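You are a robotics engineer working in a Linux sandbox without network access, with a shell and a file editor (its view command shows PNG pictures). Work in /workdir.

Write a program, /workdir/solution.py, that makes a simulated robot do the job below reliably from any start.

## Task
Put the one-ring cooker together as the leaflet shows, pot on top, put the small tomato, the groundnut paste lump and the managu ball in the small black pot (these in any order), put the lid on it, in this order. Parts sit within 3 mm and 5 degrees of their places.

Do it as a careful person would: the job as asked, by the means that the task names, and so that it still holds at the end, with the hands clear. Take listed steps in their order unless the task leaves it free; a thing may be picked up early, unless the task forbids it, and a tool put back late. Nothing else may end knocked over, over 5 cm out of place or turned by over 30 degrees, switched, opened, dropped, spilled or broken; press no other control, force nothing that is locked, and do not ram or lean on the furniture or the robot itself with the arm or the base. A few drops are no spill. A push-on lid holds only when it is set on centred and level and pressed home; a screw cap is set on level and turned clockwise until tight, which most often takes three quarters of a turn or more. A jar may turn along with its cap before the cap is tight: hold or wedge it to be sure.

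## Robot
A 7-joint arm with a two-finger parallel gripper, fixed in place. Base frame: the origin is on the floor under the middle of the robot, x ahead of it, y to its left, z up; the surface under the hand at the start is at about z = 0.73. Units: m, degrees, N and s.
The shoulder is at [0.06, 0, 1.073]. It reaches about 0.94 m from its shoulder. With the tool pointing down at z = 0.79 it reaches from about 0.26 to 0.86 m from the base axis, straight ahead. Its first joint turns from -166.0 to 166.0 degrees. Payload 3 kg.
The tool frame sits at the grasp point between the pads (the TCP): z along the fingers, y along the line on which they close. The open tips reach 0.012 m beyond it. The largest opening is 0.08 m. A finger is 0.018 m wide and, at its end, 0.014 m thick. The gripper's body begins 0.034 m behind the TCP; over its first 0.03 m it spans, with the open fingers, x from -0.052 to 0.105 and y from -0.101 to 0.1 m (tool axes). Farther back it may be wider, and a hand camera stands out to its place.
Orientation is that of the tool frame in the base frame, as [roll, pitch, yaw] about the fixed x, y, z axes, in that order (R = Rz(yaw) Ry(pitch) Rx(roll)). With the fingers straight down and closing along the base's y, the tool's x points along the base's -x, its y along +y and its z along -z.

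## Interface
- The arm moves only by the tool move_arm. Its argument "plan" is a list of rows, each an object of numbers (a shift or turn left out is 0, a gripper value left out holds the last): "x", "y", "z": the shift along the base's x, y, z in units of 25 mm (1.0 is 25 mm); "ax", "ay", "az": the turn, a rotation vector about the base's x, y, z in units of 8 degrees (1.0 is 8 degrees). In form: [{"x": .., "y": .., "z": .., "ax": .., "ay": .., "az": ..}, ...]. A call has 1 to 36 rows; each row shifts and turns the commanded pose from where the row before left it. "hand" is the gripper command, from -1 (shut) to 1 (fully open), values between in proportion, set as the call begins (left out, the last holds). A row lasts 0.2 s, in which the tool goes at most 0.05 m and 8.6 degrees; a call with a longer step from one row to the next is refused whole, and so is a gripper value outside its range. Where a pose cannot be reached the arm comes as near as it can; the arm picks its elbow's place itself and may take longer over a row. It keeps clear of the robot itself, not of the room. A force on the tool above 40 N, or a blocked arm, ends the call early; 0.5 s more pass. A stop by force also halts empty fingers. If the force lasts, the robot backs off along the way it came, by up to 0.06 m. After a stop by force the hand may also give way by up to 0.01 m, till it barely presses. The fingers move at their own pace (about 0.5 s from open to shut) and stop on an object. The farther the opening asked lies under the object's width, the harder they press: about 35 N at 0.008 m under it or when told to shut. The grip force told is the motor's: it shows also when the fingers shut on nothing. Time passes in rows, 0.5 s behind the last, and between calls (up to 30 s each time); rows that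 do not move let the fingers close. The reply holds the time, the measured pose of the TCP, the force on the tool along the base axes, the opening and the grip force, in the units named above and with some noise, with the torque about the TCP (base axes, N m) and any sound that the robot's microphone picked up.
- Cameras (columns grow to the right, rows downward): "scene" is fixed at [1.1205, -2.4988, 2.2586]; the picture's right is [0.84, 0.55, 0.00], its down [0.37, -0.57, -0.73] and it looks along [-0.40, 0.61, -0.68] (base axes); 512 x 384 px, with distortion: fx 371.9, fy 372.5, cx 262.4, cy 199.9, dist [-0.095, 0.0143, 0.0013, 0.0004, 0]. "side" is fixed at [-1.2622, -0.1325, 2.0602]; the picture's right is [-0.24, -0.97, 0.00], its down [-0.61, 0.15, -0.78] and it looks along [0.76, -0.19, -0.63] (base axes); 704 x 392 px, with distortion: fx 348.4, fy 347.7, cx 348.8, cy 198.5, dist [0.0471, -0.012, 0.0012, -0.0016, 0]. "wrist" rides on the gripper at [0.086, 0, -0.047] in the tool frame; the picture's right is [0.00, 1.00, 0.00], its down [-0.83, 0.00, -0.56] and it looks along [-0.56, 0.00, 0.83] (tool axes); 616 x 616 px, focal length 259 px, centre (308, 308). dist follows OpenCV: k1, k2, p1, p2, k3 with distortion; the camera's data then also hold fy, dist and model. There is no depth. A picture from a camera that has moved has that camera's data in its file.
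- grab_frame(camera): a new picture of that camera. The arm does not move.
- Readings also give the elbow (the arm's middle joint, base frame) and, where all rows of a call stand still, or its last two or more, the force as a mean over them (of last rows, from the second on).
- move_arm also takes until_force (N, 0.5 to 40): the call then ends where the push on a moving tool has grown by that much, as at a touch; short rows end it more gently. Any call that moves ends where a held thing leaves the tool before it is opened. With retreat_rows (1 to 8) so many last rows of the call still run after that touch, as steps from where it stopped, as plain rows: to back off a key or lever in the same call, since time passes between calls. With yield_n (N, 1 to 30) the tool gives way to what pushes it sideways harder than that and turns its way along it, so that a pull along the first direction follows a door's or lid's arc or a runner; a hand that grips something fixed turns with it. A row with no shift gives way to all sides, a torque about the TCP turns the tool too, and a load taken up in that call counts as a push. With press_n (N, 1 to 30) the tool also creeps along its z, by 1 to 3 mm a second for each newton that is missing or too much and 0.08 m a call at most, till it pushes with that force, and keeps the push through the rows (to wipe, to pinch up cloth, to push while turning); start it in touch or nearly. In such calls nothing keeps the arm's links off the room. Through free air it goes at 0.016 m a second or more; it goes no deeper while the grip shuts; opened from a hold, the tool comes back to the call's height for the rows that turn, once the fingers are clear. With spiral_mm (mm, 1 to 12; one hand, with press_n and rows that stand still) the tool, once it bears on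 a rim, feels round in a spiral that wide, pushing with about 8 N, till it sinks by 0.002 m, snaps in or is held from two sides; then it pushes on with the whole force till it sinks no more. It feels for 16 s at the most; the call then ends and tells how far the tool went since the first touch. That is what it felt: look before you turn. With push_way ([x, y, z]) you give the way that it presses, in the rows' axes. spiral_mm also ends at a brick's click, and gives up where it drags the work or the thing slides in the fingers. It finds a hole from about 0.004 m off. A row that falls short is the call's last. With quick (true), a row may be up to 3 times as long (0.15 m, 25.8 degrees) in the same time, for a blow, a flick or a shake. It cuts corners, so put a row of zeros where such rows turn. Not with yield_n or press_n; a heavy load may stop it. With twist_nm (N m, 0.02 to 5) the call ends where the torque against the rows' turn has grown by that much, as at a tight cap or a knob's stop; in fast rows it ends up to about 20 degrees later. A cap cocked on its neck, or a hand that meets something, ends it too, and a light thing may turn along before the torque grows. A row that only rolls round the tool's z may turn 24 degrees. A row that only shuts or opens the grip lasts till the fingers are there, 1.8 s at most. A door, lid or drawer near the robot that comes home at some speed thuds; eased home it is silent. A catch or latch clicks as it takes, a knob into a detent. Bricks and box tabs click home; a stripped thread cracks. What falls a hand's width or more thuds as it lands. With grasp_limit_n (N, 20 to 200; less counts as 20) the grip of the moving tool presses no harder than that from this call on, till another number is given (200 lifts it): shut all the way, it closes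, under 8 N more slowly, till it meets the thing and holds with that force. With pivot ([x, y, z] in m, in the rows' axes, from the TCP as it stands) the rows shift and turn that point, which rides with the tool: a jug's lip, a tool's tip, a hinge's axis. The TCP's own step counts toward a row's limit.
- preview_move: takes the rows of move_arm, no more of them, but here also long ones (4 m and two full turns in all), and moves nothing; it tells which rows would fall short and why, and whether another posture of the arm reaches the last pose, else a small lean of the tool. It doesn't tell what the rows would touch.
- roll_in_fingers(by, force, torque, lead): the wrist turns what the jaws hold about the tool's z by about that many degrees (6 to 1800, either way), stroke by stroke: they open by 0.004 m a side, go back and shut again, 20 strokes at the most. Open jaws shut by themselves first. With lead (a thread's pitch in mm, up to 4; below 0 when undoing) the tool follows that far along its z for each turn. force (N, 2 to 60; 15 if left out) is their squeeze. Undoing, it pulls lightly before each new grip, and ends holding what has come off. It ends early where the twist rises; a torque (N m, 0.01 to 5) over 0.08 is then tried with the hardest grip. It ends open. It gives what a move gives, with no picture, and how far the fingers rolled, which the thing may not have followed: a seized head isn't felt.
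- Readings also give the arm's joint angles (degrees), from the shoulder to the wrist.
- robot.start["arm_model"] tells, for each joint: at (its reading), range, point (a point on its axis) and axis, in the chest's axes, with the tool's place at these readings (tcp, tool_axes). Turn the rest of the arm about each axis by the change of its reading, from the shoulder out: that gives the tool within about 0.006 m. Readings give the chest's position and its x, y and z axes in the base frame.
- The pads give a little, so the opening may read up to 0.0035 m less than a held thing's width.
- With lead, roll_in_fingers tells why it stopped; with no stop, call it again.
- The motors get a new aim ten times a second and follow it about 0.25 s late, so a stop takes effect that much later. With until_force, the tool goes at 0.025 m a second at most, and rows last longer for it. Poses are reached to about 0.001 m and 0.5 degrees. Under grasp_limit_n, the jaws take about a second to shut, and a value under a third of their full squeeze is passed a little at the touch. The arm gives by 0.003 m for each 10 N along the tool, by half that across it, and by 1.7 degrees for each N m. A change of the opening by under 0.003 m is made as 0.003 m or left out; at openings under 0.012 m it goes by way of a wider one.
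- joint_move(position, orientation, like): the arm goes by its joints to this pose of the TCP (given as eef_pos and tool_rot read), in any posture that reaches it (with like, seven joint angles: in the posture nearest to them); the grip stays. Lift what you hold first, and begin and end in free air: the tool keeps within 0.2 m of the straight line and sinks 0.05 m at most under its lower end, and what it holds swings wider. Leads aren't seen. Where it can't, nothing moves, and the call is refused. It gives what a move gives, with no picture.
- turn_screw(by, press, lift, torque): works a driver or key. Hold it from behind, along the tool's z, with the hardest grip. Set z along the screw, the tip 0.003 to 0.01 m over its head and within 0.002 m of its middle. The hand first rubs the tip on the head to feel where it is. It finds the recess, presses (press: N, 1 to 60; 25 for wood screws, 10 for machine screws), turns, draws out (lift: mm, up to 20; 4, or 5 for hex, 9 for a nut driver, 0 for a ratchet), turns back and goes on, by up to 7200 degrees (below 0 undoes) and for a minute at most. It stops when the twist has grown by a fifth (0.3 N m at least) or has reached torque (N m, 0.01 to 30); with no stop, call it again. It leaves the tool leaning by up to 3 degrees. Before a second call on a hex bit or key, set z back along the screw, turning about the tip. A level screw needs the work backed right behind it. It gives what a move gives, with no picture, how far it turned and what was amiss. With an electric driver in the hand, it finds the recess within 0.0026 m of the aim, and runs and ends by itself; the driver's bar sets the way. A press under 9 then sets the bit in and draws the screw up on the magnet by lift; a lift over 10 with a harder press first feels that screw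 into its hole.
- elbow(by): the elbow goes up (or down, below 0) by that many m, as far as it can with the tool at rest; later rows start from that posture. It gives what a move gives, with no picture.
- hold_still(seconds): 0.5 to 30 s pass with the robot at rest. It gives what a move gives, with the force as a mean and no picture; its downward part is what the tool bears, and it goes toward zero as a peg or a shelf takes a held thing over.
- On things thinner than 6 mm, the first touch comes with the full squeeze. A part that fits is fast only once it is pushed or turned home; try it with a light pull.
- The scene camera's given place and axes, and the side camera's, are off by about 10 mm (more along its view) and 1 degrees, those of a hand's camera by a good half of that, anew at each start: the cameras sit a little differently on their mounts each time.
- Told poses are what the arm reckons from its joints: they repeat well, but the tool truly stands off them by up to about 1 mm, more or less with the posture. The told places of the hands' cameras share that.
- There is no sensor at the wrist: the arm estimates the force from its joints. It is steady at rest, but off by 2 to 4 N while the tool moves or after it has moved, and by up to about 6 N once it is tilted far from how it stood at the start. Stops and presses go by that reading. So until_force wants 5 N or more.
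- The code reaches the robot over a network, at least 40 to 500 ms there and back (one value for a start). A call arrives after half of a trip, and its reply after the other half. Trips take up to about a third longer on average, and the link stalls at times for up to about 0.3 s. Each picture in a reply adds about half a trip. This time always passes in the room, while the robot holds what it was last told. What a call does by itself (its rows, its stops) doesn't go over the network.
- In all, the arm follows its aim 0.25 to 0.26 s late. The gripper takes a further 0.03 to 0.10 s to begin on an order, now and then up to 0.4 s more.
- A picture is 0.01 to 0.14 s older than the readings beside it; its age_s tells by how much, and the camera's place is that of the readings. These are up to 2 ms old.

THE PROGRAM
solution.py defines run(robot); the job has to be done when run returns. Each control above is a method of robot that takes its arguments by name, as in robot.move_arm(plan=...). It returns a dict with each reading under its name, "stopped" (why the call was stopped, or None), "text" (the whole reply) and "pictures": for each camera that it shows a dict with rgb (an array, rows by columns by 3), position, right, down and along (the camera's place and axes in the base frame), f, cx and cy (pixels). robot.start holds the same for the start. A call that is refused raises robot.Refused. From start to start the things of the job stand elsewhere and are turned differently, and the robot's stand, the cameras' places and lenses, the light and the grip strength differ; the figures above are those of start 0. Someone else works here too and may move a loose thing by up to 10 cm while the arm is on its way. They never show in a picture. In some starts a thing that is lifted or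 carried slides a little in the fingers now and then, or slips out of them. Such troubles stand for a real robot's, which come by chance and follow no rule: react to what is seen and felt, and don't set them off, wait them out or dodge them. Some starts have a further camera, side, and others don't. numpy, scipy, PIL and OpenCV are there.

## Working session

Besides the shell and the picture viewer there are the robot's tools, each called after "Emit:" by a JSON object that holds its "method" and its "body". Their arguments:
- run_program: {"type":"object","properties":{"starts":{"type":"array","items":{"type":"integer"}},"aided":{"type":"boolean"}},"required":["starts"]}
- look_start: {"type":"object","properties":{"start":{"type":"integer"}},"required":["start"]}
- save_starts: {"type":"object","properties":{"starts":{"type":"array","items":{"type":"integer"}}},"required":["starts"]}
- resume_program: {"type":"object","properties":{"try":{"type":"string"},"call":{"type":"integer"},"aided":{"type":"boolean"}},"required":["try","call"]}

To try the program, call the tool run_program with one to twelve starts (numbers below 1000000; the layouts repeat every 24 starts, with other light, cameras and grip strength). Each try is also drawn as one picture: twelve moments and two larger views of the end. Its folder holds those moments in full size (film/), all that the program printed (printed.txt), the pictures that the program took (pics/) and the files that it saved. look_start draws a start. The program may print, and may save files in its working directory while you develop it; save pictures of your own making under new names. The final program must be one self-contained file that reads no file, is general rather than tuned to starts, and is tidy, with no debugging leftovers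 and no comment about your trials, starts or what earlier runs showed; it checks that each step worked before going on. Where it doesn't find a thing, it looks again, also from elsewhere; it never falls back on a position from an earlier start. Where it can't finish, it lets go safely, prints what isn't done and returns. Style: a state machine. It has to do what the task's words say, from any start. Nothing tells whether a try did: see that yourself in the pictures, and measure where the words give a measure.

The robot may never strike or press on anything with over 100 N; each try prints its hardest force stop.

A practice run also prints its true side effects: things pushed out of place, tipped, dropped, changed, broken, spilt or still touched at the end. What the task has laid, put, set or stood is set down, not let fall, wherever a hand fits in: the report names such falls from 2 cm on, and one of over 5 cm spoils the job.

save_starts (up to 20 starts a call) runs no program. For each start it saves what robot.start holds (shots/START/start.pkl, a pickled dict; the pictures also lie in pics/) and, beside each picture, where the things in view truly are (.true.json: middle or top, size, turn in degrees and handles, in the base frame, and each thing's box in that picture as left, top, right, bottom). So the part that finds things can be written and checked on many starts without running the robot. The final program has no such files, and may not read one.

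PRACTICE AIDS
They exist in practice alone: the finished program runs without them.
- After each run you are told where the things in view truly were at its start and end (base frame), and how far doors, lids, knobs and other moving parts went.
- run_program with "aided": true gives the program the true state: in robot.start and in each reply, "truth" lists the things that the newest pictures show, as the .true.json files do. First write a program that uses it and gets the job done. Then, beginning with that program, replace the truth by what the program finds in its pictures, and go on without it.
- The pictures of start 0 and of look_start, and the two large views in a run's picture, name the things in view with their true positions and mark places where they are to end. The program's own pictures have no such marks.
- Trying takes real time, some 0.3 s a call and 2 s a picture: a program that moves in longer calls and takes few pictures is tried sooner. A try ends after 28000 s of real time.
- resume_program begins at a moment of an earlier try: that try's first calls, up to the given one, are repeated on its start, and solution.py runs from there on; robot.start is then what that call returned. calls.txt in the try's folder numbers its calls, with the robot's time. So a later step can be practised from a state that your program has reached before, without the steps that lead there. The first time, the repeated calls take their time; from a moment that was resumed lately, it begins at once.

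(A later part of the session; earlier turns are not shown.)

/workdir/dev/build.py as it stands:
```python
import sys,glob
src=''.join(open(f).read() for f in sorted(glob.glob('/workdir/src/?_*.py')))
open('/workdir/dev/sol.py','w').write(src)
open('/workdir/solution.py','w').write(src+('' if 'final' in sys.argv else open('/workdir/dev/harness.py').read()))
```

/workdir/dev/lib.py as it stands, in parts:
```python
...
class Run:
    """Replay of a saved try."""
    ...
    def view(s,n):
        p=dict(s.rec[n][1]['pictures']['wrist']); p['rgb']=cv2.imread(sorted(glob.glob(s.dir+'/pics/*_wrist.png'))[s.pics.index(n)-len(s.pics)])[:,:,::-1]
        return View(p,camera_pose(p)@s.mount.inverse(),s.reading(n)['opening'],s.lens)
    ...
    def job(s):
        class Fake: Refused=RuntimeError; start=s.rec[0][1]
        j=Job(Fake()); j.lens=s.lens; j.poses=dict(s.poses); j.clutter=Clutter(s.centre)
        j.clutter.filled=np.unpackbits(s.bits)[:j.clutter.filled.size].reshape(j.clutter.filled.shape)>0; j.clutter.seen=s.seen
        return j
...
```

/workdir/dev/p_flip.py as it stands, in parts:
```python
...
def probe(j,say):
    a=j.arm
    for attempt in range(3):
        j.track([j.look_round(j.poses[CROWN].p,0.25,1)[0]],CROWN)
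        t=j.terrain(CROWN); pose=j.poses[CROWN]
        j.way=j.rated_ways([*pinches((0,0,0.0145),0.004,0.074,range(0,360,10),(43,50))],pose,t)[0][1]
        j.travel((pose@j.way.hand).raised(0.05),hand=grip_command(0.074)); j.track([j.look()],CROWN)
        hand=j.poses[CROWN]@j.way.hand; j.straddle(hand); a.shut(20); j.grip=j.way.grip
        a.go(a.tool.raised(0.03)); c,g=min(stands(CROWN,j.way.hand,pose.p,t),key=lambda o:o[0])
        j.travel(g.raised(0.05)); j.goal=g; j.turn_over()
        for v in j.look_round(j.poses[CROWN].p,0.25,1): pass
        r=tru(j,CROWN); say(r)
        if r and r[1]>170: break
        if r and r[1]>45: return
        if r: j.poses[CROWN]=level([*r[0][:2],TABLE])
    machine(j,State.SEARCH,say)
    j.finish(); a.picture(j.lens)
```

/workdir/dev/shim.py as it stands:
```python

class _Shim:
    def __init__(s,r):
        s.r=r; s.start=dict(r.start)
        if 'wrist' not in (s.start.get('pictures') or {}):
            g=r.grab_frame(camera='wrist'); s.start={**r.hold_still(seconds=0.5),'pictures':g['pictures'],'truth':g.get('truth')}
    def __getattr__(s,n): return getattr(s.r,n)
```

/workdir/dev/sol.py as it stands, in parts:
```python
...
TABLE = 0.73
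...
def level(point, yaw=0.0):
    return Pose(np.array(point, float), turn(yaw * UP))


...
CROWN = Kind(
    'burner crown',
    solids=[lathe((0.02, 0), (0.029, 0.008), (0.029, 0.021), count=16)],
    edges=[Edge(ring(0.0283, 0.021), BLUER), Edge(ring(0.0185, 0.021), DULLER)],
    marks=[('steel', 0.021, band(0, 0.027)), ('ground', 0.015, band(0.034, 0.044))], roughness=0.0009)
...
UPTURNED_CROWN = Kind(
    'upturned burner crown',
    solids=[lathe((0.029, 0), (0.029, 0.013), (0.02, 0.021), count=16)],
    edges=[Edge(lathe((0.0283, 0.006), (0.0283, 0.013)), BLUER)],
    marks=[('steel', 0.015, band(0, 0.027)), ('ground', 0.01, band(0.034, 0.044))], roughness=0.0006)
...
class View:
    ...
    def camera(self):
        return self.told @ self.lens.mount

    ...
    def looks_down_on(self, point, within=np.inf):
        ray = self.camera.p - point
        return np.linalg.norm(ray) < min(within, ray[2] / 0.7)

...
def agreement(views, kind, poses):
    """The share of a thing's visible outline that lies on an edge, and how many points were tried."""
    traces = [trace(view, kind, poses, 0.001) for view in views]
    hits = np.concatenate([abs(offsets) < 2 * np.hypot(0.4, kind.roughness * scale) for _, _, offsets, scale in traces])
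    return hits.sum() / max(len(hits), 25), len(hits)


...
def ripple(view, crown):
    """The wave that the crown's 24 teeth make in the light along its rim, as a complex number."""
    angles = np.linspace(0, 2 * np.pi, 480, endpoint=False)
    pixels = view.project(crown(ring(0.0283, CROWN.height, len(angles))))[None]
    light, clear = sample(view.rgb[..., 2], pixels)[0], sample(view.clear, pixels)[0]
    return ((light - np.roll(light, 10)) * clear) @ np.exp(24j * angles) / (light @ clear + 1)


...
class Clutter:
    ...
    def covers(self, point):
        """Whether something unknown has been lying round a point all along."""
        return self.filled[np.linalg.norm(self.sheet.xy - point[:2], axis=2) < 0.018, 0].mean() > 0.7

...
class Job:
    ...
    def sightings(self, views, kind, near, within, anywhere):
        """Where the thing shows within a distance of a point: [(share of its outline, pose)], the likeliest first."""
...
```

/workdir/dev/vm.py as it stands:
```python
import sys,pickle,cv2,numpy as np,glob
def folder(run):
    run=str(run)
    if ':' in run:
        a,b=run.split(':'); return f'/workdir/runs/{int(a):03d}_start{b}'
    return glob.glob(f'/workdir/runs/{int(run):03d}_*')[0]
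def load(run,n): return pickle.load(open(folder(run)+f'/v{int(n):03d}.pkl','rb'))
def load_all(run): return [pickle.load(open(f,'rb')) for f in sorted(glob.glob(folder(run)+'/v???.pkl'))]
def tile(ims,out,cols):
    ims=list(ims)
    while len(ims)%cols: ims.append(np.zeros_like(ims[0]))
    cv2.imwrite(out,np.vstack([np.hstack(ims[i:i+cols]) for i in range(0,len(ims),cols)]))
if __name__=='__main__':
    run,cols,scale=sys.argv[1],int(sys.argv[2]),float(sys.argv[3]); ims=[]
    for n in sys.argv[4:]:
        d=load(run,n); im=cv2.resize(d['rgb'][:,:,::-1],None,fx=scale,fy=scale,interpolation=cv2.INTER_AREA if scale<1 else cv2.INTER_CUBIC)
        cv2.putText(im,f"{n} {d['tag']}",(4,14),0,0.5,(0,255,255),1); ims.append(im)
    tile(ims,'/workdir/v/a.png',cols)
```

```bash
cd /workdir && head -30 runs/104_start188/log.txt | cut -c1-220; echo; sed -n 30,75p runs/102_start188/log.txt | cut -c1-200; tail -5 runs/102_start188/calls.txt; wc -l runs/102_start188/calls.txt
```

```text
  #1 156.0s n5  [0.6322, 0.3127, 0.967] s27 p15.3 r-28.1 w0.0799 g0.0 F[1.3, -2.3, -1.8]    
  #2 159.0s n9  [0.6432, 0.2173, 0.9861] s35 p-0.2 r0.0 w0.0799 g0.0 F[-0.3, -1.8, 0.0]    
  #3 PIC
  #4 163.3s n15  [0.7653, 0.2238, 0.986] s112 p0.2 r-0.2 w0.0799 g0.0 F[-2.7, -1.8, -0.4]    
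  #5 164.3s n0 {'by': 0.2} [0.7652, 0.2238, 0.9861] s112 p0.2 r-0.2 w0.0799 g0.1 F[-2.8, -1.8, -0.4]   el12 
  #6 PIC
  #7 170.6s n25  [0.606, 0.3332, 0.9859] s-51 p0.1 r0.2 w0.0799 g0.1 F[-0.3, -3.4, -0.4]    
  #8 PIC
   locate burner crown False
   locate upturned burner crown False
  #9 174.1s n7  [0.606, 0.3332, 1.1207] s-51 p0.1 r0.2 w0.0799 g0.1 F[-0.5, -1.7, -2.5]    
  #10 178.8s n20  [0.464, -0.1995, 1.1202] s0 p0.1 r-0.3 w0.0799 g0.1 F[-0.8, -0.7, -1.1]    
  #11 PIC
  #12 181.8s n10  [0.5078, 0.0513, 1.1201] s-0 p0.1 r0.1 w0.0799 g0.0 F[-0.3, -1.9, -0.6]    
  #13 PIC
  #14 184.9s n10  [0.4067, 0.2867, 1.1205] s-0 p-0.2 r0.1 w0.0799 g0.0 F[-0.4, -1.3, -0.9]    
  #15 PIC
  #16 191.9s n30  [0.6989, 0.3625, 1.0612] s180 p30.1 r0.0 w0.0799 g0.1 F[-2.6, -2.2, -0.8]    
  #17 PIC
  #18 195.1s n11  [0.789, 0.0846, 1.0597] s181 p30.0 r-0.1 w0.0799 g0.1 F[-0.7, -3.4, -0.7]    
  #19 PIC
  #20 198.3s n11  [0.7653, -0.2071, 1.0592] s180 p30.3 r-0.0 w0.0799 g0.1 F[0.2, -1.0, -1.1]    
  #21 PIC
   locate burner crown False
   locate upturned burner crown False
== search burner crown -> SEARCH cpu4.6
  #22 202.7s n5  [0.7648, -0.2069, 1.1196] s180 p30.3 r-0.0 w0.0799 g0.0 F[-1.4, -3.5, -2.6]    
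  #23 210.0s n33  [0.4635, -0.1999, 1.1201] s0 p-0.0 r-0.2 w0.0799 g0.0 F[-0.9, -3.1, -1.4]    
  #24 PIC
  #25 213.0s n10  [0.5076, 0.0514, 1.1195] s0 p-0.0 r-0.1 w0.0799 g0.1 F[-1.3, -2.8, 0.7]    

  #25 104.8s n4  [0.6944, 0.3203, 0.8899] s-32 p-0.2 r0.3 w0.0799 g0.0 F[-2.6, -1.5, -0.7]    
  #26 PIC
   track burner crown True [0.7475, 0.3173, 0.73] y-0.0 t0.0 0.97/117 c0.86 err[-0.5, 1.3, 0.5] dy7.0 tt0
  #27 113.4s n36 {'hand': 0.85} [0.7446, 0.3168, 0.8008] s165 p43.1 r-0.1 w0.074 g0.1 F[-2.2, -3.8, -0.8]    
  #28 114.7s n3  [0.7437, 0.3156, 0.7991] s165 p43.1 r-0.1 w0.074 g0.1 F[-2.5, -2.3, -1.1]    
  #29 PIC
   track burner crown True [0.7481, 0.3175, 0.73] y-0.0 t0.0 0.94/157 c0.64 err[0.1, 1.5, 0.5] dy7.0 tt0
  #30 119.2s n16 {'until_force': 8} [0.7459, 0.3169, 0.7484] s165 p43.1 r-0.1 w0.074 g0.0 F[-2.2, -3.5, -0.8]    
  #31 120.5s n3  [0.745, 0.316, 0.7489] s165 p42.8 r0.3 w0.074 g0.0 F[-0.3, -3.1, -0.6]    
  #32 123.4s n8 {'hand': -1.0, 'grasp_limit_n': 20} [0.745, 0.316, 0.7488] s165 p42.8 r0.3 w0.057 g19.0 F[-0.2, -3.1, -0.6]    
  #33 124.7s n3  [0.7455, 0.3163, 0.7784] s165 p42.8 r0.3 w0.057 g18.6 F[-2.8, -4.6, -1.5]    
  #34 133.2s n36  [0.7038, 0.3168, 0.8144] s-23 p-29.1 r-0.1 w0.057 g18.9 F[-2.2, -4.6, -3.2]    
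  #35 134.6s n3  [0.7029, 0.3166, 0.814] s-26 p-30.1 r-0.1 w0.057 g18.4 F[-0.8, -2.3, -2.3]    
  #36 137.3s n10 {'until_force': 12} [0.706, 0.3174, 0.7759] s-26 p-30.1 r-0.1 w0.057 g18.7 F[0.4, -4.0, -1.0]    
  #37 138.6s n3  [0.7049, 0.3175, 0.7759] s-26 p-30.1 r-0.1 w0.057 g18.8 F[0.2, -3.1, -1.1]    
  #38 142.4s n23 {'until_force': 5} [0.7049, 0.3172, 0.764] s-26 p-30.0 r-0.1 w0.057 g19.1 F[-0.6, -2.4, 0.8] STOP stopped in row 15: the force on the tool changed by as much as was ask   
  #39 144.4s n4 {'press_n': 15} [0.7064, 0.3195, 0.7606] s-26 p-30.1 r-0.1 w0.057 g16.4 F[1.4, -0.8, 8.0]    
  #40 147.5s n12 {'until_force': 20, 'press_n': 15} [0.6827, 0.3189, 0.7559] s-27 p-30.6 r-0.5 w0.0573 g16.8 F[1.7, -3.6, 13.7]    
  #41 149.5s n3 {'hand': 0.8} [0.6826, 0.3191, 0.7559] s-27 p-30.6 r-0.4 w0.0722 g0.1 F[-0.8, -3.4, -0.3]    
  #42 152.3s n11  [0.6813, 0.3176, 0.8272] s-27 p-30.1 r0.2 w0.0722 g0.1 F[-1.0, -1.1, -2.3]    
  #43 154.7s n8 {'hand': -1.0} [0.7162, 0.3172, 0.827] s-26 p0.1 r0.0 w0.0048 g0.0 F[-1.1, -0.9, 1.1]    
  #44 161.2s n29 {'until_force': 8} [0.6559, 0.3167, 0.7872] s-28 p0.1 r0.0 w0.0 g12.6 F[0.7, -1.7, -0.2]    
  #45 162.9s n5 {'hand': 1.0} [0.6561, 0.3177, 0.8269] s-28 p0.1 r0.0 w0.0799 g0.0 F[0.1, -2.7, -1.2]    
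== turn_over burner crown -> SEARCH cpu0.1
  #46 165.4s n7  [0.6673, 0.321, 0.9155] s-32 p-0.1 r-0.1 w0.0799 g0.0 F[-1.1, -0.1, -0.4]    
  #47 PIC
  #48 PIC
>> None
  #49 167.8s n3  [0.6672, 0.3211, 0.9154] s-32 p-0.1 r-0.1 w0.0799 g0.0 F[-1.1, -0.1, -0.4]    
  #50 PIC
   locate burner crown True [0.6539, 0.3179, 0.73] y-0.0 t0.0 0.73/139 c0.91 
   track burner crown True [0.6539, 0.3179, 0.73] y-0.0 t0.0 0.73/139 c0.91 
  #51 174.0s n23 {'hand': 0.85} [0.6544, 0.3215, 0.7992] s62 p43.0 r-0.0 w0.0736 g0.0 F[0.3, -3.0, -0.7]    
  #52 PIC
   track burner crown True [0.6568, 0.3153, 0.73] y-0.0 t0.0 0.85/157 c0.84 
  #53 178.4s n16 {'until_force': 8} [0.6583, 0.3171, 0.7488] s62 p43.0 r-0.0 w0.0736 g0.1 F[-1.5, -0.7, 1.5]    
  #54 179.7s n3  [0.6574, 0.3181, 0.7487] s62 p42.9 r0.6 w0.0736 g0.1 F[-1.2, -2.8, 0.8]    
  #55 182.6s n8 {'hand': -1.0, 'grasp_limit_n': 20} [0.6574, 0.3181, 0.7487] s62 p42.9 r0.6 w0.057 g18.6 F[-1.4, -2.9, 0.8]    
  #56 183.9s n3  [0.6562, 0.3178, 0.7785] s62 p43.2 r0.2 w0.057 g18.7 F[0.4, -2.8, -0.7]    
  #57 190.3s n26  [0.7051, 0.3175, 0.8144] s-26 p-30.0 r-0.1 w0.057 g18.4 F[-2.3, -3.6, -0.3]    
  #58 191.7s n0 {'by': 0.2} [0.7052, 0.3174, 0.8145] s-26 p-30.0 r-0.1 w0.057 g18.6 F[-2.9, -2.4, 0.0]   el-5 
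  #59 194.4s n10 {'until_force': 12} [0.7053, 0.3176, 0.7763] s-26 p-30.0 r-0.1 w0.057 g18.8 F[-1.9, -2.5, 0.4]    
  #60 198.6s n23 {'until_force': 5} [0.7058, 0.3173, 0.7636] s-26 p-30.0 r-0.1 w0.057 g19.0 F[-1.4, -4.5, -1.3] STOP stopped in row 17: the force on the tool changed by as much as was ask   
  #61 200.6s n4 {'press_n': 15} [0.707, 0.3179, 0.7606] s-26 p-30.6 r-0.1 w0.057 g15.8 F[-1.1, -5.9, 11.6]    
  #62 203.7s n12 {'until_force': 20, 'press_n': 15} [0.6814, 0.3179, 0.745] s-27 p-30.2 r-0.0 w0.057 g15.3 F[-4.0, -4.2, 10.9]    
  #63 205.6s n3 {'hand': 0.8} [0.6812, 0.3177, 0.745] s-27 p-30.1 r-0.0 w0.0722 g0.0 F[-2.2, -2.0, 1.1]    
117 281.0 s move_arm
118 281.2 s grab_frame
119 283.9 s move_arm
120 288.7 s move_arm
121 288.9 s grab_frame
121 runs/102_start188/calls.txt
```

```bash
cd /workdir/dev && sed -i 's/if r and r\[1\]>170: break/if r is None or r[1]>170: break/' p_flip.py && python3 resume.py 98:188 0 p_flip.py && sed -n 15,24p ../runs/098_start188/calls.txt
```

```text
15 26.6 s grab_frame
16 30.5 s move_arm
17 30.7 s grab_frame
18 37.1 s move_arm
19 37.4 s grab_frame
20 53.8 s move_arm
21 54.0 s grab_frame
22 56.2 s move_arm
23 56.4 s grab_frame
24 60.0 s move_arm
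```

Emit:
{"method": "resume_program", "body": {"try": "098_start188", "call": 20, "aided": true}}

```text
start 188: the program ran to its end; ended at 309 s after 107 calls; force stops 0; side effects: none; picture: runs/105_start188/film.png
truly, at the start (base frame, m): burner crown middle [0.687, 0.291, 0.74], turned 147.0 degrees; little burner cap middle [0.793, 0.352, 0.737], turned 59.0 degrees; square pan support middle [0.463, 0.347, 0.753], turned 118.0 degrees; small black pot middle [0.553, -0.189, 0.769], turned -53.0 degrees; small tomato middle [0.542, 0.158, 0.757], turned 30.0 degrees; pot top [0.553, -0.189, 0.734], turned -53.0 degrees; groundnut paste lump middle [0.57, 0.001, 0.755], turned -80.0 degrees; managu ball middle [0.556, 0.081, 0.758], turned -80.0 degrees; steel pot lid middle [0.796, -0.149, 0.75], turned -94.0 degrees; prep board middle [0.556, 0.08, 0.734], turned -80.0 degrees
truly, at the end (base frame, m): burner crown middle [0.7, 0.411, 0.74], turned -30.0 degrees; little burner cap middle [0.793, 0.352, 0.737], turned 59.0 degrees; square pan support middle [0.463, 0.347, 0.753], turned 118.0 degrees; small black pot middle [0.553, -0.189, 0.769], turned -53.0 degrees; small tomato middle [0.542, 0.158, 0.757], turned 30.0 degrees; pot top [0.553, -0.189, 0.734], turned -53.0 degrees; groundnut paste lump middle [0.57, 0.001, 0.755], turned -80.0 degrees; managu ball middle [0.556, 0.081, 0.758], turned -80.0 degrees; steel pot lid middle [0.796, -0.149, 0.75], turned -94.0 degrees; crank grip middle [0.655, 0.49, 0.758], turned -90.0 degrees; spindle cap middle [0.73, 0.482, 0.74], turned -90.0 degrees; mill thumb nut middle [0.73, 0.547, 0.739], turned -90.0 degrees; spacer collar middle [0.655, 0.555, 0.745],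 turned -90.0 degrees; mill spindle middle [0.83, 0.555, 0.829], turned -90.0 degrees; upper burr middle [0.565, 0.515, 0.74], turned -90.0 degrees; spindle holder middle [0.83, 0.555, 0.752], turned -90.0 degrees
([0.678, 0.282, 0.74], 0)
([0.7, 0.411, 0.74], 180)
Traceback (most recent call last):
  File "solution.py", line 1869, in run
    try: probe(j,say)
         ~~~~~^^^^^^^
  File "solution.py", line 1898, in probe
    machine(j,State.SEARCH,say)
    ~~~~~~~^^^^^^^^^^^^^^^^^^^^
  File "solution.py", line 1881, in machine
    state=getattr(j,state.name.lower())()
  File "solution.py", line 1819, in g
    t=time.process_time(); r=f(self,*a,**kw); after(self,a,r,time.process_time()-t); return r
                             ~^^^^^^^^^^^^^^
  File "solution.py", line 1434, in finish
    if self.travel(self.origin.raised(0.02), pace=0.025):
                   ^^^^^^^^^^^^^^^^^^
AttributeError: 'NoneType' object has no attribute 'raised'
```

```bash
cd /workdir && sed -n 45,200p runs/105_start188/log.txt | cut -c1-200 | grep -v PIC
```

```text
  #36 148.7s n15  [0.716, 0.2324, 0.9855] s127 p-0.0 r0.4 w0.0 g21.6 F[-2.3, -3.0, 0.2]    
   locate burner crown True [0.6993, 0.4114, 0.7218] y-0.0 t2.1 0.77/217 c0.90 err[-0.8, -0.0, -7.7] dy-0.0 tt180
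== search burner crown -> APPROACH cpu1.5
   plan ([32.725, 0.76, 0.741, 119.991, -1.533, 1.497], 0.7, None) cpu1.9
  #38 154.6s n10 {'hand': 0.85} [0.699, 0.4103, 0.8413] s87 p-1.4 r1.4 w0.0736 g0.1 F[-1.1, -2.3, 0.0]    
   locate burner crown False
   track burner crown False [0.6935, 0.4209, 0.8255] y-29.6 t44.6 0.30/163 c0.06 err[-2.9, 3.5, 93.0] dy0.4 tt180
== approach burner crown -> SEARCH cpu2.3
  #40 158.0s n9  [0.7261, 0.3248, 0.9859] s83 p0.1 r0.4 w0.0736 g0.0 F[0.1, -0.5, -1.0]    
  #42 162.3s n15  [0.6106, 0.3646, 0.9854] s0 p0.3 r-0.3 w0.0736 g0.1 F[-1.3, -3.8, 0.2]    
  #44 166.7s n15  [0.6187, 0.4859, 0.9857] s-82 p-0.2 r0.5 w0.0736 g0.1 F[-1.6, -3.4, -1.0]    
   locate burner crown True [0.6995, 0.4113, 0.7224] y-0.0 t3.6 0.74/246 c0.89 err[-1.0, 0.0, -7.1] dy-0.0 tt180
== search burner crown -> APPROACH cpu1.5
   plan ([32.713, 0.759, 0.742, 90.219, -9.5, 3.229], 0.0, None) cpu1.6
  #46 174.6s n23 {'hand': 0.85} [0.699, 0.4099, 0.8642] s57 p-9.4 r3.3 w0.0736 g0.1 F[-0.8, 0.6, -0.4]    
  #47 175.6s n0 {'by': 0.2} [0.699, 0.41, 0.8643] s57 p-9.4 r3.3 w0.0736 g0.1 F[-0.7, 0.6, -0.3]   el12 
  #48 176.9s n3  [0.6983, 0.4102, 0.8425] s57 p-9.4 r3.3 w0.0736 g0.0 F[-1.1, -1.9, -0.9]    
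   locate burner crown False
   track burner crown False [0.6984, 0.4241, 0.8284] y-58.8 t52.6 0.47/163 c0.03 err[-1.9, 4.8, 94.8] dy1.2 tt180
== approach burner crown -> SEARCH cpu2.0
  #50 180.3s n9  [0.705, 0.3231, 0.9857] s67 p-0.1 r0.1 w0.0736 g0.1 F[-1.7, -0.4, -1.9]    
  #52 184.6s n15  [0.6048, 0.3916, 0.9858] s-17 p0.3 r0.3 w0.0736 g0.0 F[0.1, -1.2, -0.6]    
  #54 191.2s n26  [0.7354, 0.4155, 1.0033] s137 p15.0 r-0.2 w0.0736 g0.0 F[-0.1, -1.9, -0.7]    
  #55 192.4s n0 {'by': 0.2} [0.7359, 0.4157, 1.0032] s137 p14.9 r-0.2 w0.0736 g0.1 F[-1.4, -0.8, -0.8]   el7 
   locate burner crown True [0.6987, 0.4114, 0.723] y0.0 t3.9 0.70/255 c0.89 err[-1.1, -0.3, -6.5] dy0.0 tt180
== search burner crown -> APPROACH cpu1.5
   plan ([32.693, 0.759, 0.742, 110.03, -3.924, 0.416], 0.0, None) cpu1.7
  #57 198.8s n15 {'hand': 0.85} [0.7, 0.409, 0.8413] s77 p-4.0 r0.4 w0.0736 g0.0 F[-0.9, -1.9, -0.5]    
   locate burner crown False
   track burner crown False [0.6958, 0.4209, 0.8262] y-39.9 t47.0 0.46/163 c0.05 err[-1.6, 2.7, 93.4] dy5.1 tt180
== approach burner crown -> SEARCH cpu2.1
  #59 202.2s n9  [0.7279, 0.3256, 0.9859] s83 p0.1 r0.5 w0.0736 g0.1 F[-0.6, -2.6, 0.4]    
  #61 206.5s n15  [0.6136, 0.3642, 0.9858] s0 p0.0 r0.1 w0.0736 g0.0 F[1.8, -0.8, -1.1]    
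  #63 210.6s n14  [0.6212, 0.4868, 0.9861] s-83 p0.3 r-0.1 w0.0736 g0.1 F[-0.8, -0.6, -1.0]    
   locate burner crown True [0.6992, 0.4115, 0.7226] y-0.0 t3.5 0.71/247 c0.89 err[-1.3, 0.1, -6.9] dy-0.0 tt180
== search burner crown -> APPROACH cpu1.5
   plan ([32.773, 0.759, 0.742, 109.993, -0.552, 3.438], 0.0, None) cpu1.8
  #65 219.1s n25 {'hand': 0.85} [0.6985, 0.4104, 0.8512] s77 p-0.5 r3.6 w0.0736 g0.1 F[-2.8, -1.9, 0.4]    
  #66 220.5s n3  [0.6986, 0.4108, 0.8415] s77 p-0.5 r3.6 w0.0736 g0.0 F[0.2, -1.2, 0.2]    
   locate burner crown False
   track burner crown False [0.6957, 0.422, 0.8256] y-38.5 t43.7 0.33/163 c0.06 err[-2.3, 4.1, 93.2] dy6.5 tt180
== approach burner crown -> SEARCH cpu2.2
  #68 224.0s n9  [0.7276, 0.3261, 0.9858] s83 p0.1 r-0.2 w0.0736 g0.1 F[-0.2, -1.4, 0.3]    
  #70 228.3s n15  [0.6132, 0.3656, 0.9867] s-0 p0.2 r0.2 w0.0736 g0.0 F[-0.7, -1.4, -1.1]    
  #72 232.4s n14  [0.621, 0.4882, 0.9856] s-82 p-0.1 r0.2 w0.0736 g0.1 F[-1.3, -2.4, 0.5]    
   locate burner crown True [0.6992, 0.4114, 0.7225] y0.0 t3.5 0.71/247 c0.89 err[-1.4, 0.1, -7.0] dy0.0 tt180
== search burner crown -> APPROACH cpu1.4
   plan ([32.771, 0.759, 0.741, 110.002, -0.546, 3.491], 0.0, None) cpu1.8
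  #74 240.9s n25 {'hand': 0.85} [0.6983, 0.4102, 0.8508] s77 p-0.4 r3.7 w0.0736 g0.0 F[0.2, -2.0, -1.9]    
  #75 242.2s n3  [0.6985, 0.4104, 0.842] s77 p-0.6 r3.2 w0.0736 g0.1 F[-0.5, -2.0, -0.5]    
   locate burner crown False
   track burner crown False [0.695, 0.4219, 0.8262] y-38.7 t43.7 0.34/163 c0.06 err[-2.9, 4.0, 93.8] dy6.3 tt180
== approach burner crown -> SEARCH cpu2.1
  #77 245.6s n9  [0.7272, 0.3265, 0.9854] s82 p-0.1 r0.5 w0.0736 g0.0 F[-1.9, 0.2, -1.2]    
  #79 249.9s n15  [0.6133, 0.366, 0.985] s0 p-0.1 r-0.1 w0.0736 g0.1 F[0.5, -1.9, -1.0]    
  #81 254.3s n15  [0.6196, 0.4874, 0.9862] s-82 p0.1 r0.3 w0.0736 g0.0 F[-0.8, -1.2, -1.4]    
   locate burner crown True [0.6992, 0.4115, 0.7226] y-0.0 t3.5 0.72/248 c0.89 err[-1.4, 0.2, -6.9] dy-0.0 tt180
== search burner crown -> APPROACH cpu1.5
   plan ([32.781, 0.759, 0.742, 109.985, -0.495, 3.434], 0.0, None) cpu1.7
  #83 262.7s n25 {'hand': 0.85} [0.6989, 0.4107, 0.8519] s77 p-0.3 r3.3 w0.0736 g0.0 F[-3.0, -1.3, 0.2]    
  #84 264.0s n0 {'by': 0.2} [0.699, 0.4107, 0.8522] s77 p-0.4 r3.4 w0.0736 g0.2 F[-0.8, -1.2, -0.6]   el5 
  #85 265.3s n3  [0.6975, 0.4109, 0.8412] s77 p-0.3 r3.3 w0.0736 g0.1 F[-0.3, -1.5, -0.4]    
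   locate burner crown False
   track burner crown False [0.6945, 0.4221, 0.8255] y-38.9 t43.5 0.28/163 c0.05 err[-3.4, 4.1, 93.1] dy6.1 tt180
== approach burner crown -> SEARCH cpu2.1
  #87 268.6s n9  [0.7271, 0.3264, 0.9854] s83 p-0.1 r0.2 w0.0736 g0.2 F[-0.4, -1.4, -1.4]    
  #89 272.9s n15  [0.6119, 0.3666, 0.9856] s0 p-0.0 r0.1 w0.0736 g0.1 F[0.8, -1.6, -0.7]    
  #91 277.2s n15  [0.6197, 0.4871, 0.9852] s-83 p0.4 r0.1 w0.0736 g0.0 F[-0.3, -2.2, -0.9]    
   locate burner crown True [0.6991, 0.4116, 0.7226] y-0.0 t3.8 0.71/248 c0.90 err[-1.5, 0.2, -6.9] dy-0.0 tt180
== search burner crown -> APPROACH cpu1.4
   plan ([32.784, 0.759, 0.742, 109.995, -0.701, 3.785], 0.0, None) cpu1.6
  #93 285.4s n25 {'hand': 0.85} [0.6984, 0.4107, 0.8531] s77 p-0.8 r3.9 w0.0736 g0.1 F[-1.4, -1.1, 1.3]    
  #94 286.7s n3  [0.6985, 0.4105, 0.8414] s77 p-0.8 r3.9 w0.0736 g0.1 F[-1.1, -0.4, -0.3]    
   locate burner crown False
   track burner crown False [0.695, 0.4218, 0.8254] y-38.5 t44.0 0.33/163 c0.05 err[-3.0, 3.8, 92.9] dy6.5 tt180
== approach burner crown -> SEARCH cpu2.0
  #96 290.1s n9  [0.7272, 0.3262, 0.9866] s83 p0.2 r0.0 w0.0736 g0.1 F[-3.0, -1.1, -1.1]    
  #98 294.3s n15  [0.6134, 0.366, 0.9867] s0 p-0.1 r0.3 w0.0736 g0.0 F[0.2, -1.8, -0.2]    
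  #100 298.6s n15  [0.6202, 0.4868, 0.9855] s-82 p0.1 r0.2 w0.0736 g0.0 F[0.1, 0.1, -0.6]    
   locate burner crown True [0.7015, 0.4121, 0.7196] y-0.1 t4.5 0.71/246 c0.90 err[0.8, 0.8, -10.0] dy-0.1 tt180
== search burner crown -> APPROACH cpu1.4
   plan ([32.698, 0.761, 0.74, 90.245, -9.55, 4.271], 0.0, None) cpu1.4
  #102 306.3s n23 {'hand': 0.85} [0.6999, 0.4103, 0.8521] s57 p-9.7 r4.0 w0.0736 g0.1 F[-1.5, -0.8, -1.1]    
  #103 307.6s n0 {'by': 0.2} [0.7005, 0.4105, 0.8532] s57 p-9.7 r3.9 w0.0736 g0.0 F[-0.9, -0.8, 0.2]   el3 
  #104 308.9s n3  [0.6996, 0.4108, 0.8387] s57 p-9.2 r4.5 w0.0736 g0.1 F[-1.0, -2.2, 0.7]    
   locate burner crown False
   track burner crown False [0.7002, 0.4246, 0.8246] y-58.1 t52.4 0.48/163 c0.03 err[-0.3, 5.3, 91.0] dy1.9 tt180
== approach burner crown -> SEARCH cpu1.8
```

```bash
cd /workdir && cat dev/lib.py; sed -n 1,45p runs/105_start188/log.txt | cut -c1-200 | tail -22
```

```text
import sys,glob,json,types,time
sys.path.insert(0,'/workdir/dev')
from vm import *
def source(): return ''.join(open(f).read() for f in sorted(glob.glob('/workdir/src/?_*.py')))
open('/workdir/dev/sol.py','w').write(source())
from sol import *
NAMES={'one-ring cooker':COOKER,'burner crown':CROWN,'little burner cap':CAP,'square pan support':SUPPORT,'small black pot':POT,'steel pot lid':LID,'small tomato':TOMATO,'groundnut paste lump':PASTE,'managu ball':MANAGU}
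def tool_of(r): return Pose(np.array(r['eef_pos']),Rotation.from_euler('xyz',r['tool_rot'],degrees=True).as_matrix())
def view_of(d,mount): 
    v=View(d,tool_of(d['reading']),d['reading']['opening'],mount); v.tag=d.get('tag'); return v
def true_poses(T):
    o={}
    for t in (T.values() if isinstance(T,dict) else T):
        k=NAMES.get(t['name'])
        if k and 'centre' in t:
            p=np.array([*t['centre'][:2],t['foot_top_z'][0]]); yaw=t['yaw']
            if k is COOKER: yaw+=90; p+=0.002*unit(yaw)
            o[k]=level(p,yaw)
    return o
STARTS=[48,49,51,53,57,58,61,62,65,66,67,71]
def survey(s,mount=None):
    mount=mount or Lens()
    return [view_of(d,mount) for d in load_all(f'10:{s}')],true_poses(json.load(open(folder(f'10:{s}')+'/truth.json'))),mount
def show(ims,cols,out='/workdir/v/a.png'): tile([np.uint8(np.clip(i,0,255))[:,:,::-1] for i in ims],out,cols)

def draw(v,poses,reach=0.001,zoom=1,kinds=None):
    im=cv2.resize(255*(v.rgb/255)**0.8,None,fx=zoom,fy=zoom,interpolation=cv2.INTER_CUBIC)
    e=cv2.Canny(np.uint8(cv2.resize(v.clear,None,fx=zoom,fy=zoom)*255),50,100)>0; im[e]=(255,255,0)
    for k in kinds or poses:
        P,n,o,sc=trace(v,k,poses,reach); px=(v.project(P)+0.5)*zoom
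        for p,oo,s in zip(px,o,sc):
            x,y=int(p[0]),int(p[1]); im[y:y+2,x:x+2]=(0,255,0) if abs(oo)<2*np.hypot(0.4,k.roughness*s) else (255,0,255)
    return im
def mstr(m): return f"{np.round(m.p*1000,2)} {np.round(Rotation.from_matrix(m.R).as_rotvec(degrees=True),3)}"
KINDS={k.name:k for k in NAMES.values()}
def calibrated(s):
    V,T,L=survey(s); m,P=pickle.load(open('/workdir/dev/cal10.pkl','rb'))[s]
    L.mount=m; L.calibrated=True
    for v in V: v.mask_hand()
    return V,{KINDS[k]:p for k,p in P.items()},T,L
COL={'table':(0,120,0),'steel':(120,160,255),'black':(40,40,40),'brown':(140,70,0),'white':(255,255,255),'red':(255,0,0),'leaf':(0,255,0),'tan':(255,200,0)}
def classes(v):
    im=sum(v.paints[k][...,None]*np.array(c) for k,c in COL.items()); return im+(1-sum(v.paints.values()))[...,None]*np.array([160,0,160])

class Run:
    """Replay of a saved try."""
    def __init__(s,name):
        s.dir=folder(name); s.rec=pickle.load(open(s.dir+'/rec.pkl','rb'))
        mp,mR,table,s.bias,P,s.bits,s.seen,s.centre=pickle.load(open(s.dir+'/survey.pkl','rb'))
        s.lens=Lens(); s.lens.mount=Pose(mp,mR); s.lens.table=table; s.lens.calibrated=True
        s.poses={KINDS[k]:Pose(*v) for k,v in P.items()}
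        d=s.rec[0][1]; s.mount=Pose(CAMERA,tool_of(d).R.T@camera_pose(d['pictures']['wrist']).R)
        s.pics=[i for i,(n,d) in enumerate(s.rec) if n=='grab_frame']
    def reading(s,n): return next(d for _,d in s.rec[n::-1] if 'eef_pos' in d)
    def view(s,n):
        p=dict(s.rec[n][1]['pictures']['wrist']); p['rgb']=cv2.imread(sorted(glob.glob(s.dir+'/pics/*_wrist.png'))[s.pics.index(n)-len(s.pics)])[:,:,::-1]
        return View(p,camera_pose(p)@s.mount.inverse(),s.reading(n)['opening'],s.lens)
    def truth(s,n): return {NAMES[t['name']]:t for t in s.rec[n][1].get('truth') or [] if t['name'] in NAMES and 'centre' in t}
    def true(s,n):
        o={}
        for k,t in s.truth(n).items():
            o[k]=level(np.array(t['centre'])-[0,0,k.height/2],t['yaw'])
        o.update({k:p for k,p in true_poses(s.rec[n][1]['truth']).items() if k is COOKER})
        return o
    def job(s):
        class Fake: Refused=RuntimeError; start=s.rec[0][1]
        j=Job(Fake()); j.lens=s.lens; j.poses=dict(s.poses); j.clutter=Clutter(s.centre)
        j.clutter.filled=np.unpackbits(s.bits)[:j.clutter.filled.size].reshape(j.clutter.filled.shape)>0; j.clutter.seen=s.seen
        return j
def crop(v,poses,k,zoom=3,half=100,reach=0.001,kinds=None,plain=False):
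    im=draw(v,poses,reach,zoom,kinds or [k]) if not plain else cv2.resize(255*(v.rgb/255)**0.8,None,fx=zoom,fy=zoom,interpolation=cv2.INTER_CUBIC)
    c=np.clip(v.project(poses[k]([0,0,k.height/2])),half,616-half).astype(int)
    return im[(c[1]-half)*zoom:(c[1]+half)*zoom,(c[0]-half)*zoom:(c[0]+half)*zoom]
   locate burner crown True [0.6767, 0.2832, 0.73] y0.0 t0.0 0.97/117 c0.89 err[-1.3, 1.2, 0.5] dy4.0 tt0
   track burner crown True [0.6767, 0.2832, 0.73] y0.0 t0.0 0.97/117 c0.89 err[-1.3, 1.2, 0.5] dy4.0 tt0
  #20 109.7s n31 {'hand': 0.85} [0.6745, 0.2847, 0.7977] s125 p43.1 r0.1 w0.0744 g0.0 F[-0.6, -4.7, 1.1]    
  #21 PIC
   locate burner crown True [0.6772, 0.2826, 0.73] y0.0 t0.0 0.92/157 c0.72 err[-0.8, 0.6, 0.5] dy4.0 tt0
   track burner crown True [0.6772, 0.2826, 0.73] y0.0 t0.0 0.92/157 c0.72 err[-0.8, 0.6, 0.5] dy4.0 tt0
  #22 114.0s n15 {'until_force': 8} [0.6758, 0.2835, 0.7491] s126 p43.0 r0.1 w0.0744 g0.1 F[-0.6, -2.7, 0.3]    
  #23 115.3s n3  [0.6748, 0.2835, 0.749] s125 p43.1 r0.1 w0.0744 g0.1 F[-0.6, -3.1, 0.3]    
  #24 118.2s n8 {'hand': -1.0, 'grasp_limit_n': 20} [0.6748, 0.2835, 0.7489] s125 p43.0 r0.1 w0.0573 g16.8 F[-0.6, -3.1, 0.3]    
  #25 119.6s n3  [0.6745, 0.2832, 0.7782] s125 p43.1 r0.1 w0.0573 g16.8 F[-2.2, -2.2, 0.7]    
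  #26 124.7s n34  [0.693, 0.3036, 0.8078] s34 p-0.9 r0.1 w0.0352 g0.1 F[-0.6, -2.1, -2.4] STOP stopped in row 20: the held thing left the tool; the commanded pose is   
  #27 128.2s n14 {'until_force': 12} [0.705, 0.3166, 0.7759] s-26 p-30.1 r-0.3 w0.0 g21.7 F[-0.7, -2.9, 0.7]    
  #28 133.5s n23 {'until_force': 5} [0.7052, 0.3162, 0.7544] s-26 p-30.1 r-0.2 w0.0 g21.3 F[-1.2, -2.7, -0.5]    
== turn_over burner crown -> RECOVER cpu0.0
  #29 136.5s n9  [0.6224, 0.2885, 0.89] s-33 p-0.1 r-0.0 w0.0 g22.3 F[0.6, -3.0, -1.4]    
  #30 PIC
  #31 PIC
>> ([0.7, 0.411, 0.74], 180)
  #32 140.1s n8  [0.5333, 0.2929, 0.9856] s-35 p0.4 r0.4 w0.0 g21.5 F[0.3, -2.3, -3.7]    
  #33 PIC
  #34 144.4s n15  [0.6017, 0.193, 0.9859] s52 p-0.3 r-0.3 w0.0 g21.6 F[-1.0, 0.7, 0.3]    
  #35 PIC
```

```bash
cd /workdir/dev && cat > t_up2.py <<'E'
from lib import *
r=Run('105:188'); j=r.job(); j.kind=CROWN; del j.poses[CROWN]
near=np.array([0.68,0.3,0.76])
for ns in [(33,35,37),(41,43,45),(51,53,56),(39,),(49,),(58,)]:
    V=[r.view(n) for n in ns]
    print(ns,[round(float(np.linalg.norm(v.camera.p-[0.7,0.411,0.74])),2) for v in V])
    for k in (CROWN,UPTURNED_CROWN):
        s=j.sightings(V,k,near,0.25,True)
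        print('  ',k.name,[(round(a,2),np.round(p.p,3).tolist(),round(p.tilt)) for a,p in s])
    print('   ripple',[round(abs(ripple(v,level([0.7,0.411,TABLE]))),3) for v in V], 'covers',j.clutter.covers(np.array([0.7,0.411,0.73])))
# upright ripple against the distance
import itertools
for name in ['98:188','98:181','98:179','98:185','98:190']:
    try: r=Run(name)
    except Exception as e: print(name,e); continue
    o=[]
    for n in r.pics[:14]:
        v=r.view(n); p=r.poses[CROWN]
        if v.looks_down_on(p.p) and agreement([v],CROWN,{CROWN:p})[1]>60 and agreement([v],CROWN,{CROWN:p})[0]>0.7: o.append((round(float(np.linalg.norm(v.camera.p-p.p)),2),round(float(abs(ripple(v,p))),3)))
    print(name,o)
E
python3 t_up2.py
```

```text
(33, 35, 37) [0.41, 0.44, 0.38]
   burner crown [(np.float64(0.77), [0.699, 0.411, 0.722], 2)]
   upturned burner crown [(np.float64(0.98), [0.699, 0.411, 0.732], 6), (np.float64(0.77), [0.699, 0.412, 0.73], 0)]
   ripple [np.float64(0.005), np.float64(0.004), np.float64(0.005)] covers False
(41, 43, 45) [0.34, 0.35, 0.36]
   burner crown [(np.float64(0.74), [0.7, 0.411, 0.722], 4)]
   upturned burner crown [(np.float64(0.8), [0.7, 0.411, 0.73], 0), (np.float64(0.99), [0.699, 0.411, 0.732], 5)]
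   ripple [np.float64(0.004), np.float64(0.008), np.float64(0.005)] covers False
(51, 53, 56) [0.34, 0.35, 0.35]
   burner crown [(np.float64(0.7), [0.699, 0.411, 0.723], 4)]
   upturned burner crown [(np.float64(0.9), [0.699, 0.412, 0.73], 0), (np.float64(1.0), [0.699, 0.411, 0.733], 5)]
   ripple [np.float64(0.007), np.float64(0.002), np.float64(0.003)] covers False
(39,) [0.17]
   burner crown []
   upturned burner crown [(np.float64(1.0), [0.699, 0.412, 0.73], 0)]
   ripple [np.float64(0.003)] covers False
(49,) [0.17]
   burner crown [(np.float64(0.61), [0.57, 0.509, 0.73], 0)]
   upturned burner crown [(np.float64(0.87), [0.699, 0.412, 0.73], 0)]
   ripple [np.float64(0.005)] covers False
(58,) [0.17]
   burner crown [(np.float64(0.69), [0.569, 0.507, 0.73], 0)]
   upturned burner crown [(np.float64(0.99), [0.699, 0.412, 0.73], 0)]
   ripple [np.float64(0.004)] covers False
98:188 [(0.43, 0.261), (0.49, 0.226), (0.18, 0.256), (0.13, 0.298)]
98:181 [(0.45, 0.198), (0.43, 0.161), (0.31, 0.327), (0.21, 0.34), (0.15, 0.344)]
98:179 [(0.45, 0.326), (0.46, 0.262), (0.29, 0.519), (0.23, 0.401), (0.17, 0.402)]
98:185 [(0.42, 0.222), (0.54, 0.202), (0.21, 0.37), (0.15, 0.334)]
98:190 [(0.43, 0.266), (0.45, 0.224), (0.28, 0.476), (0.21, 0.406), (0.15, 0.425)]
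```

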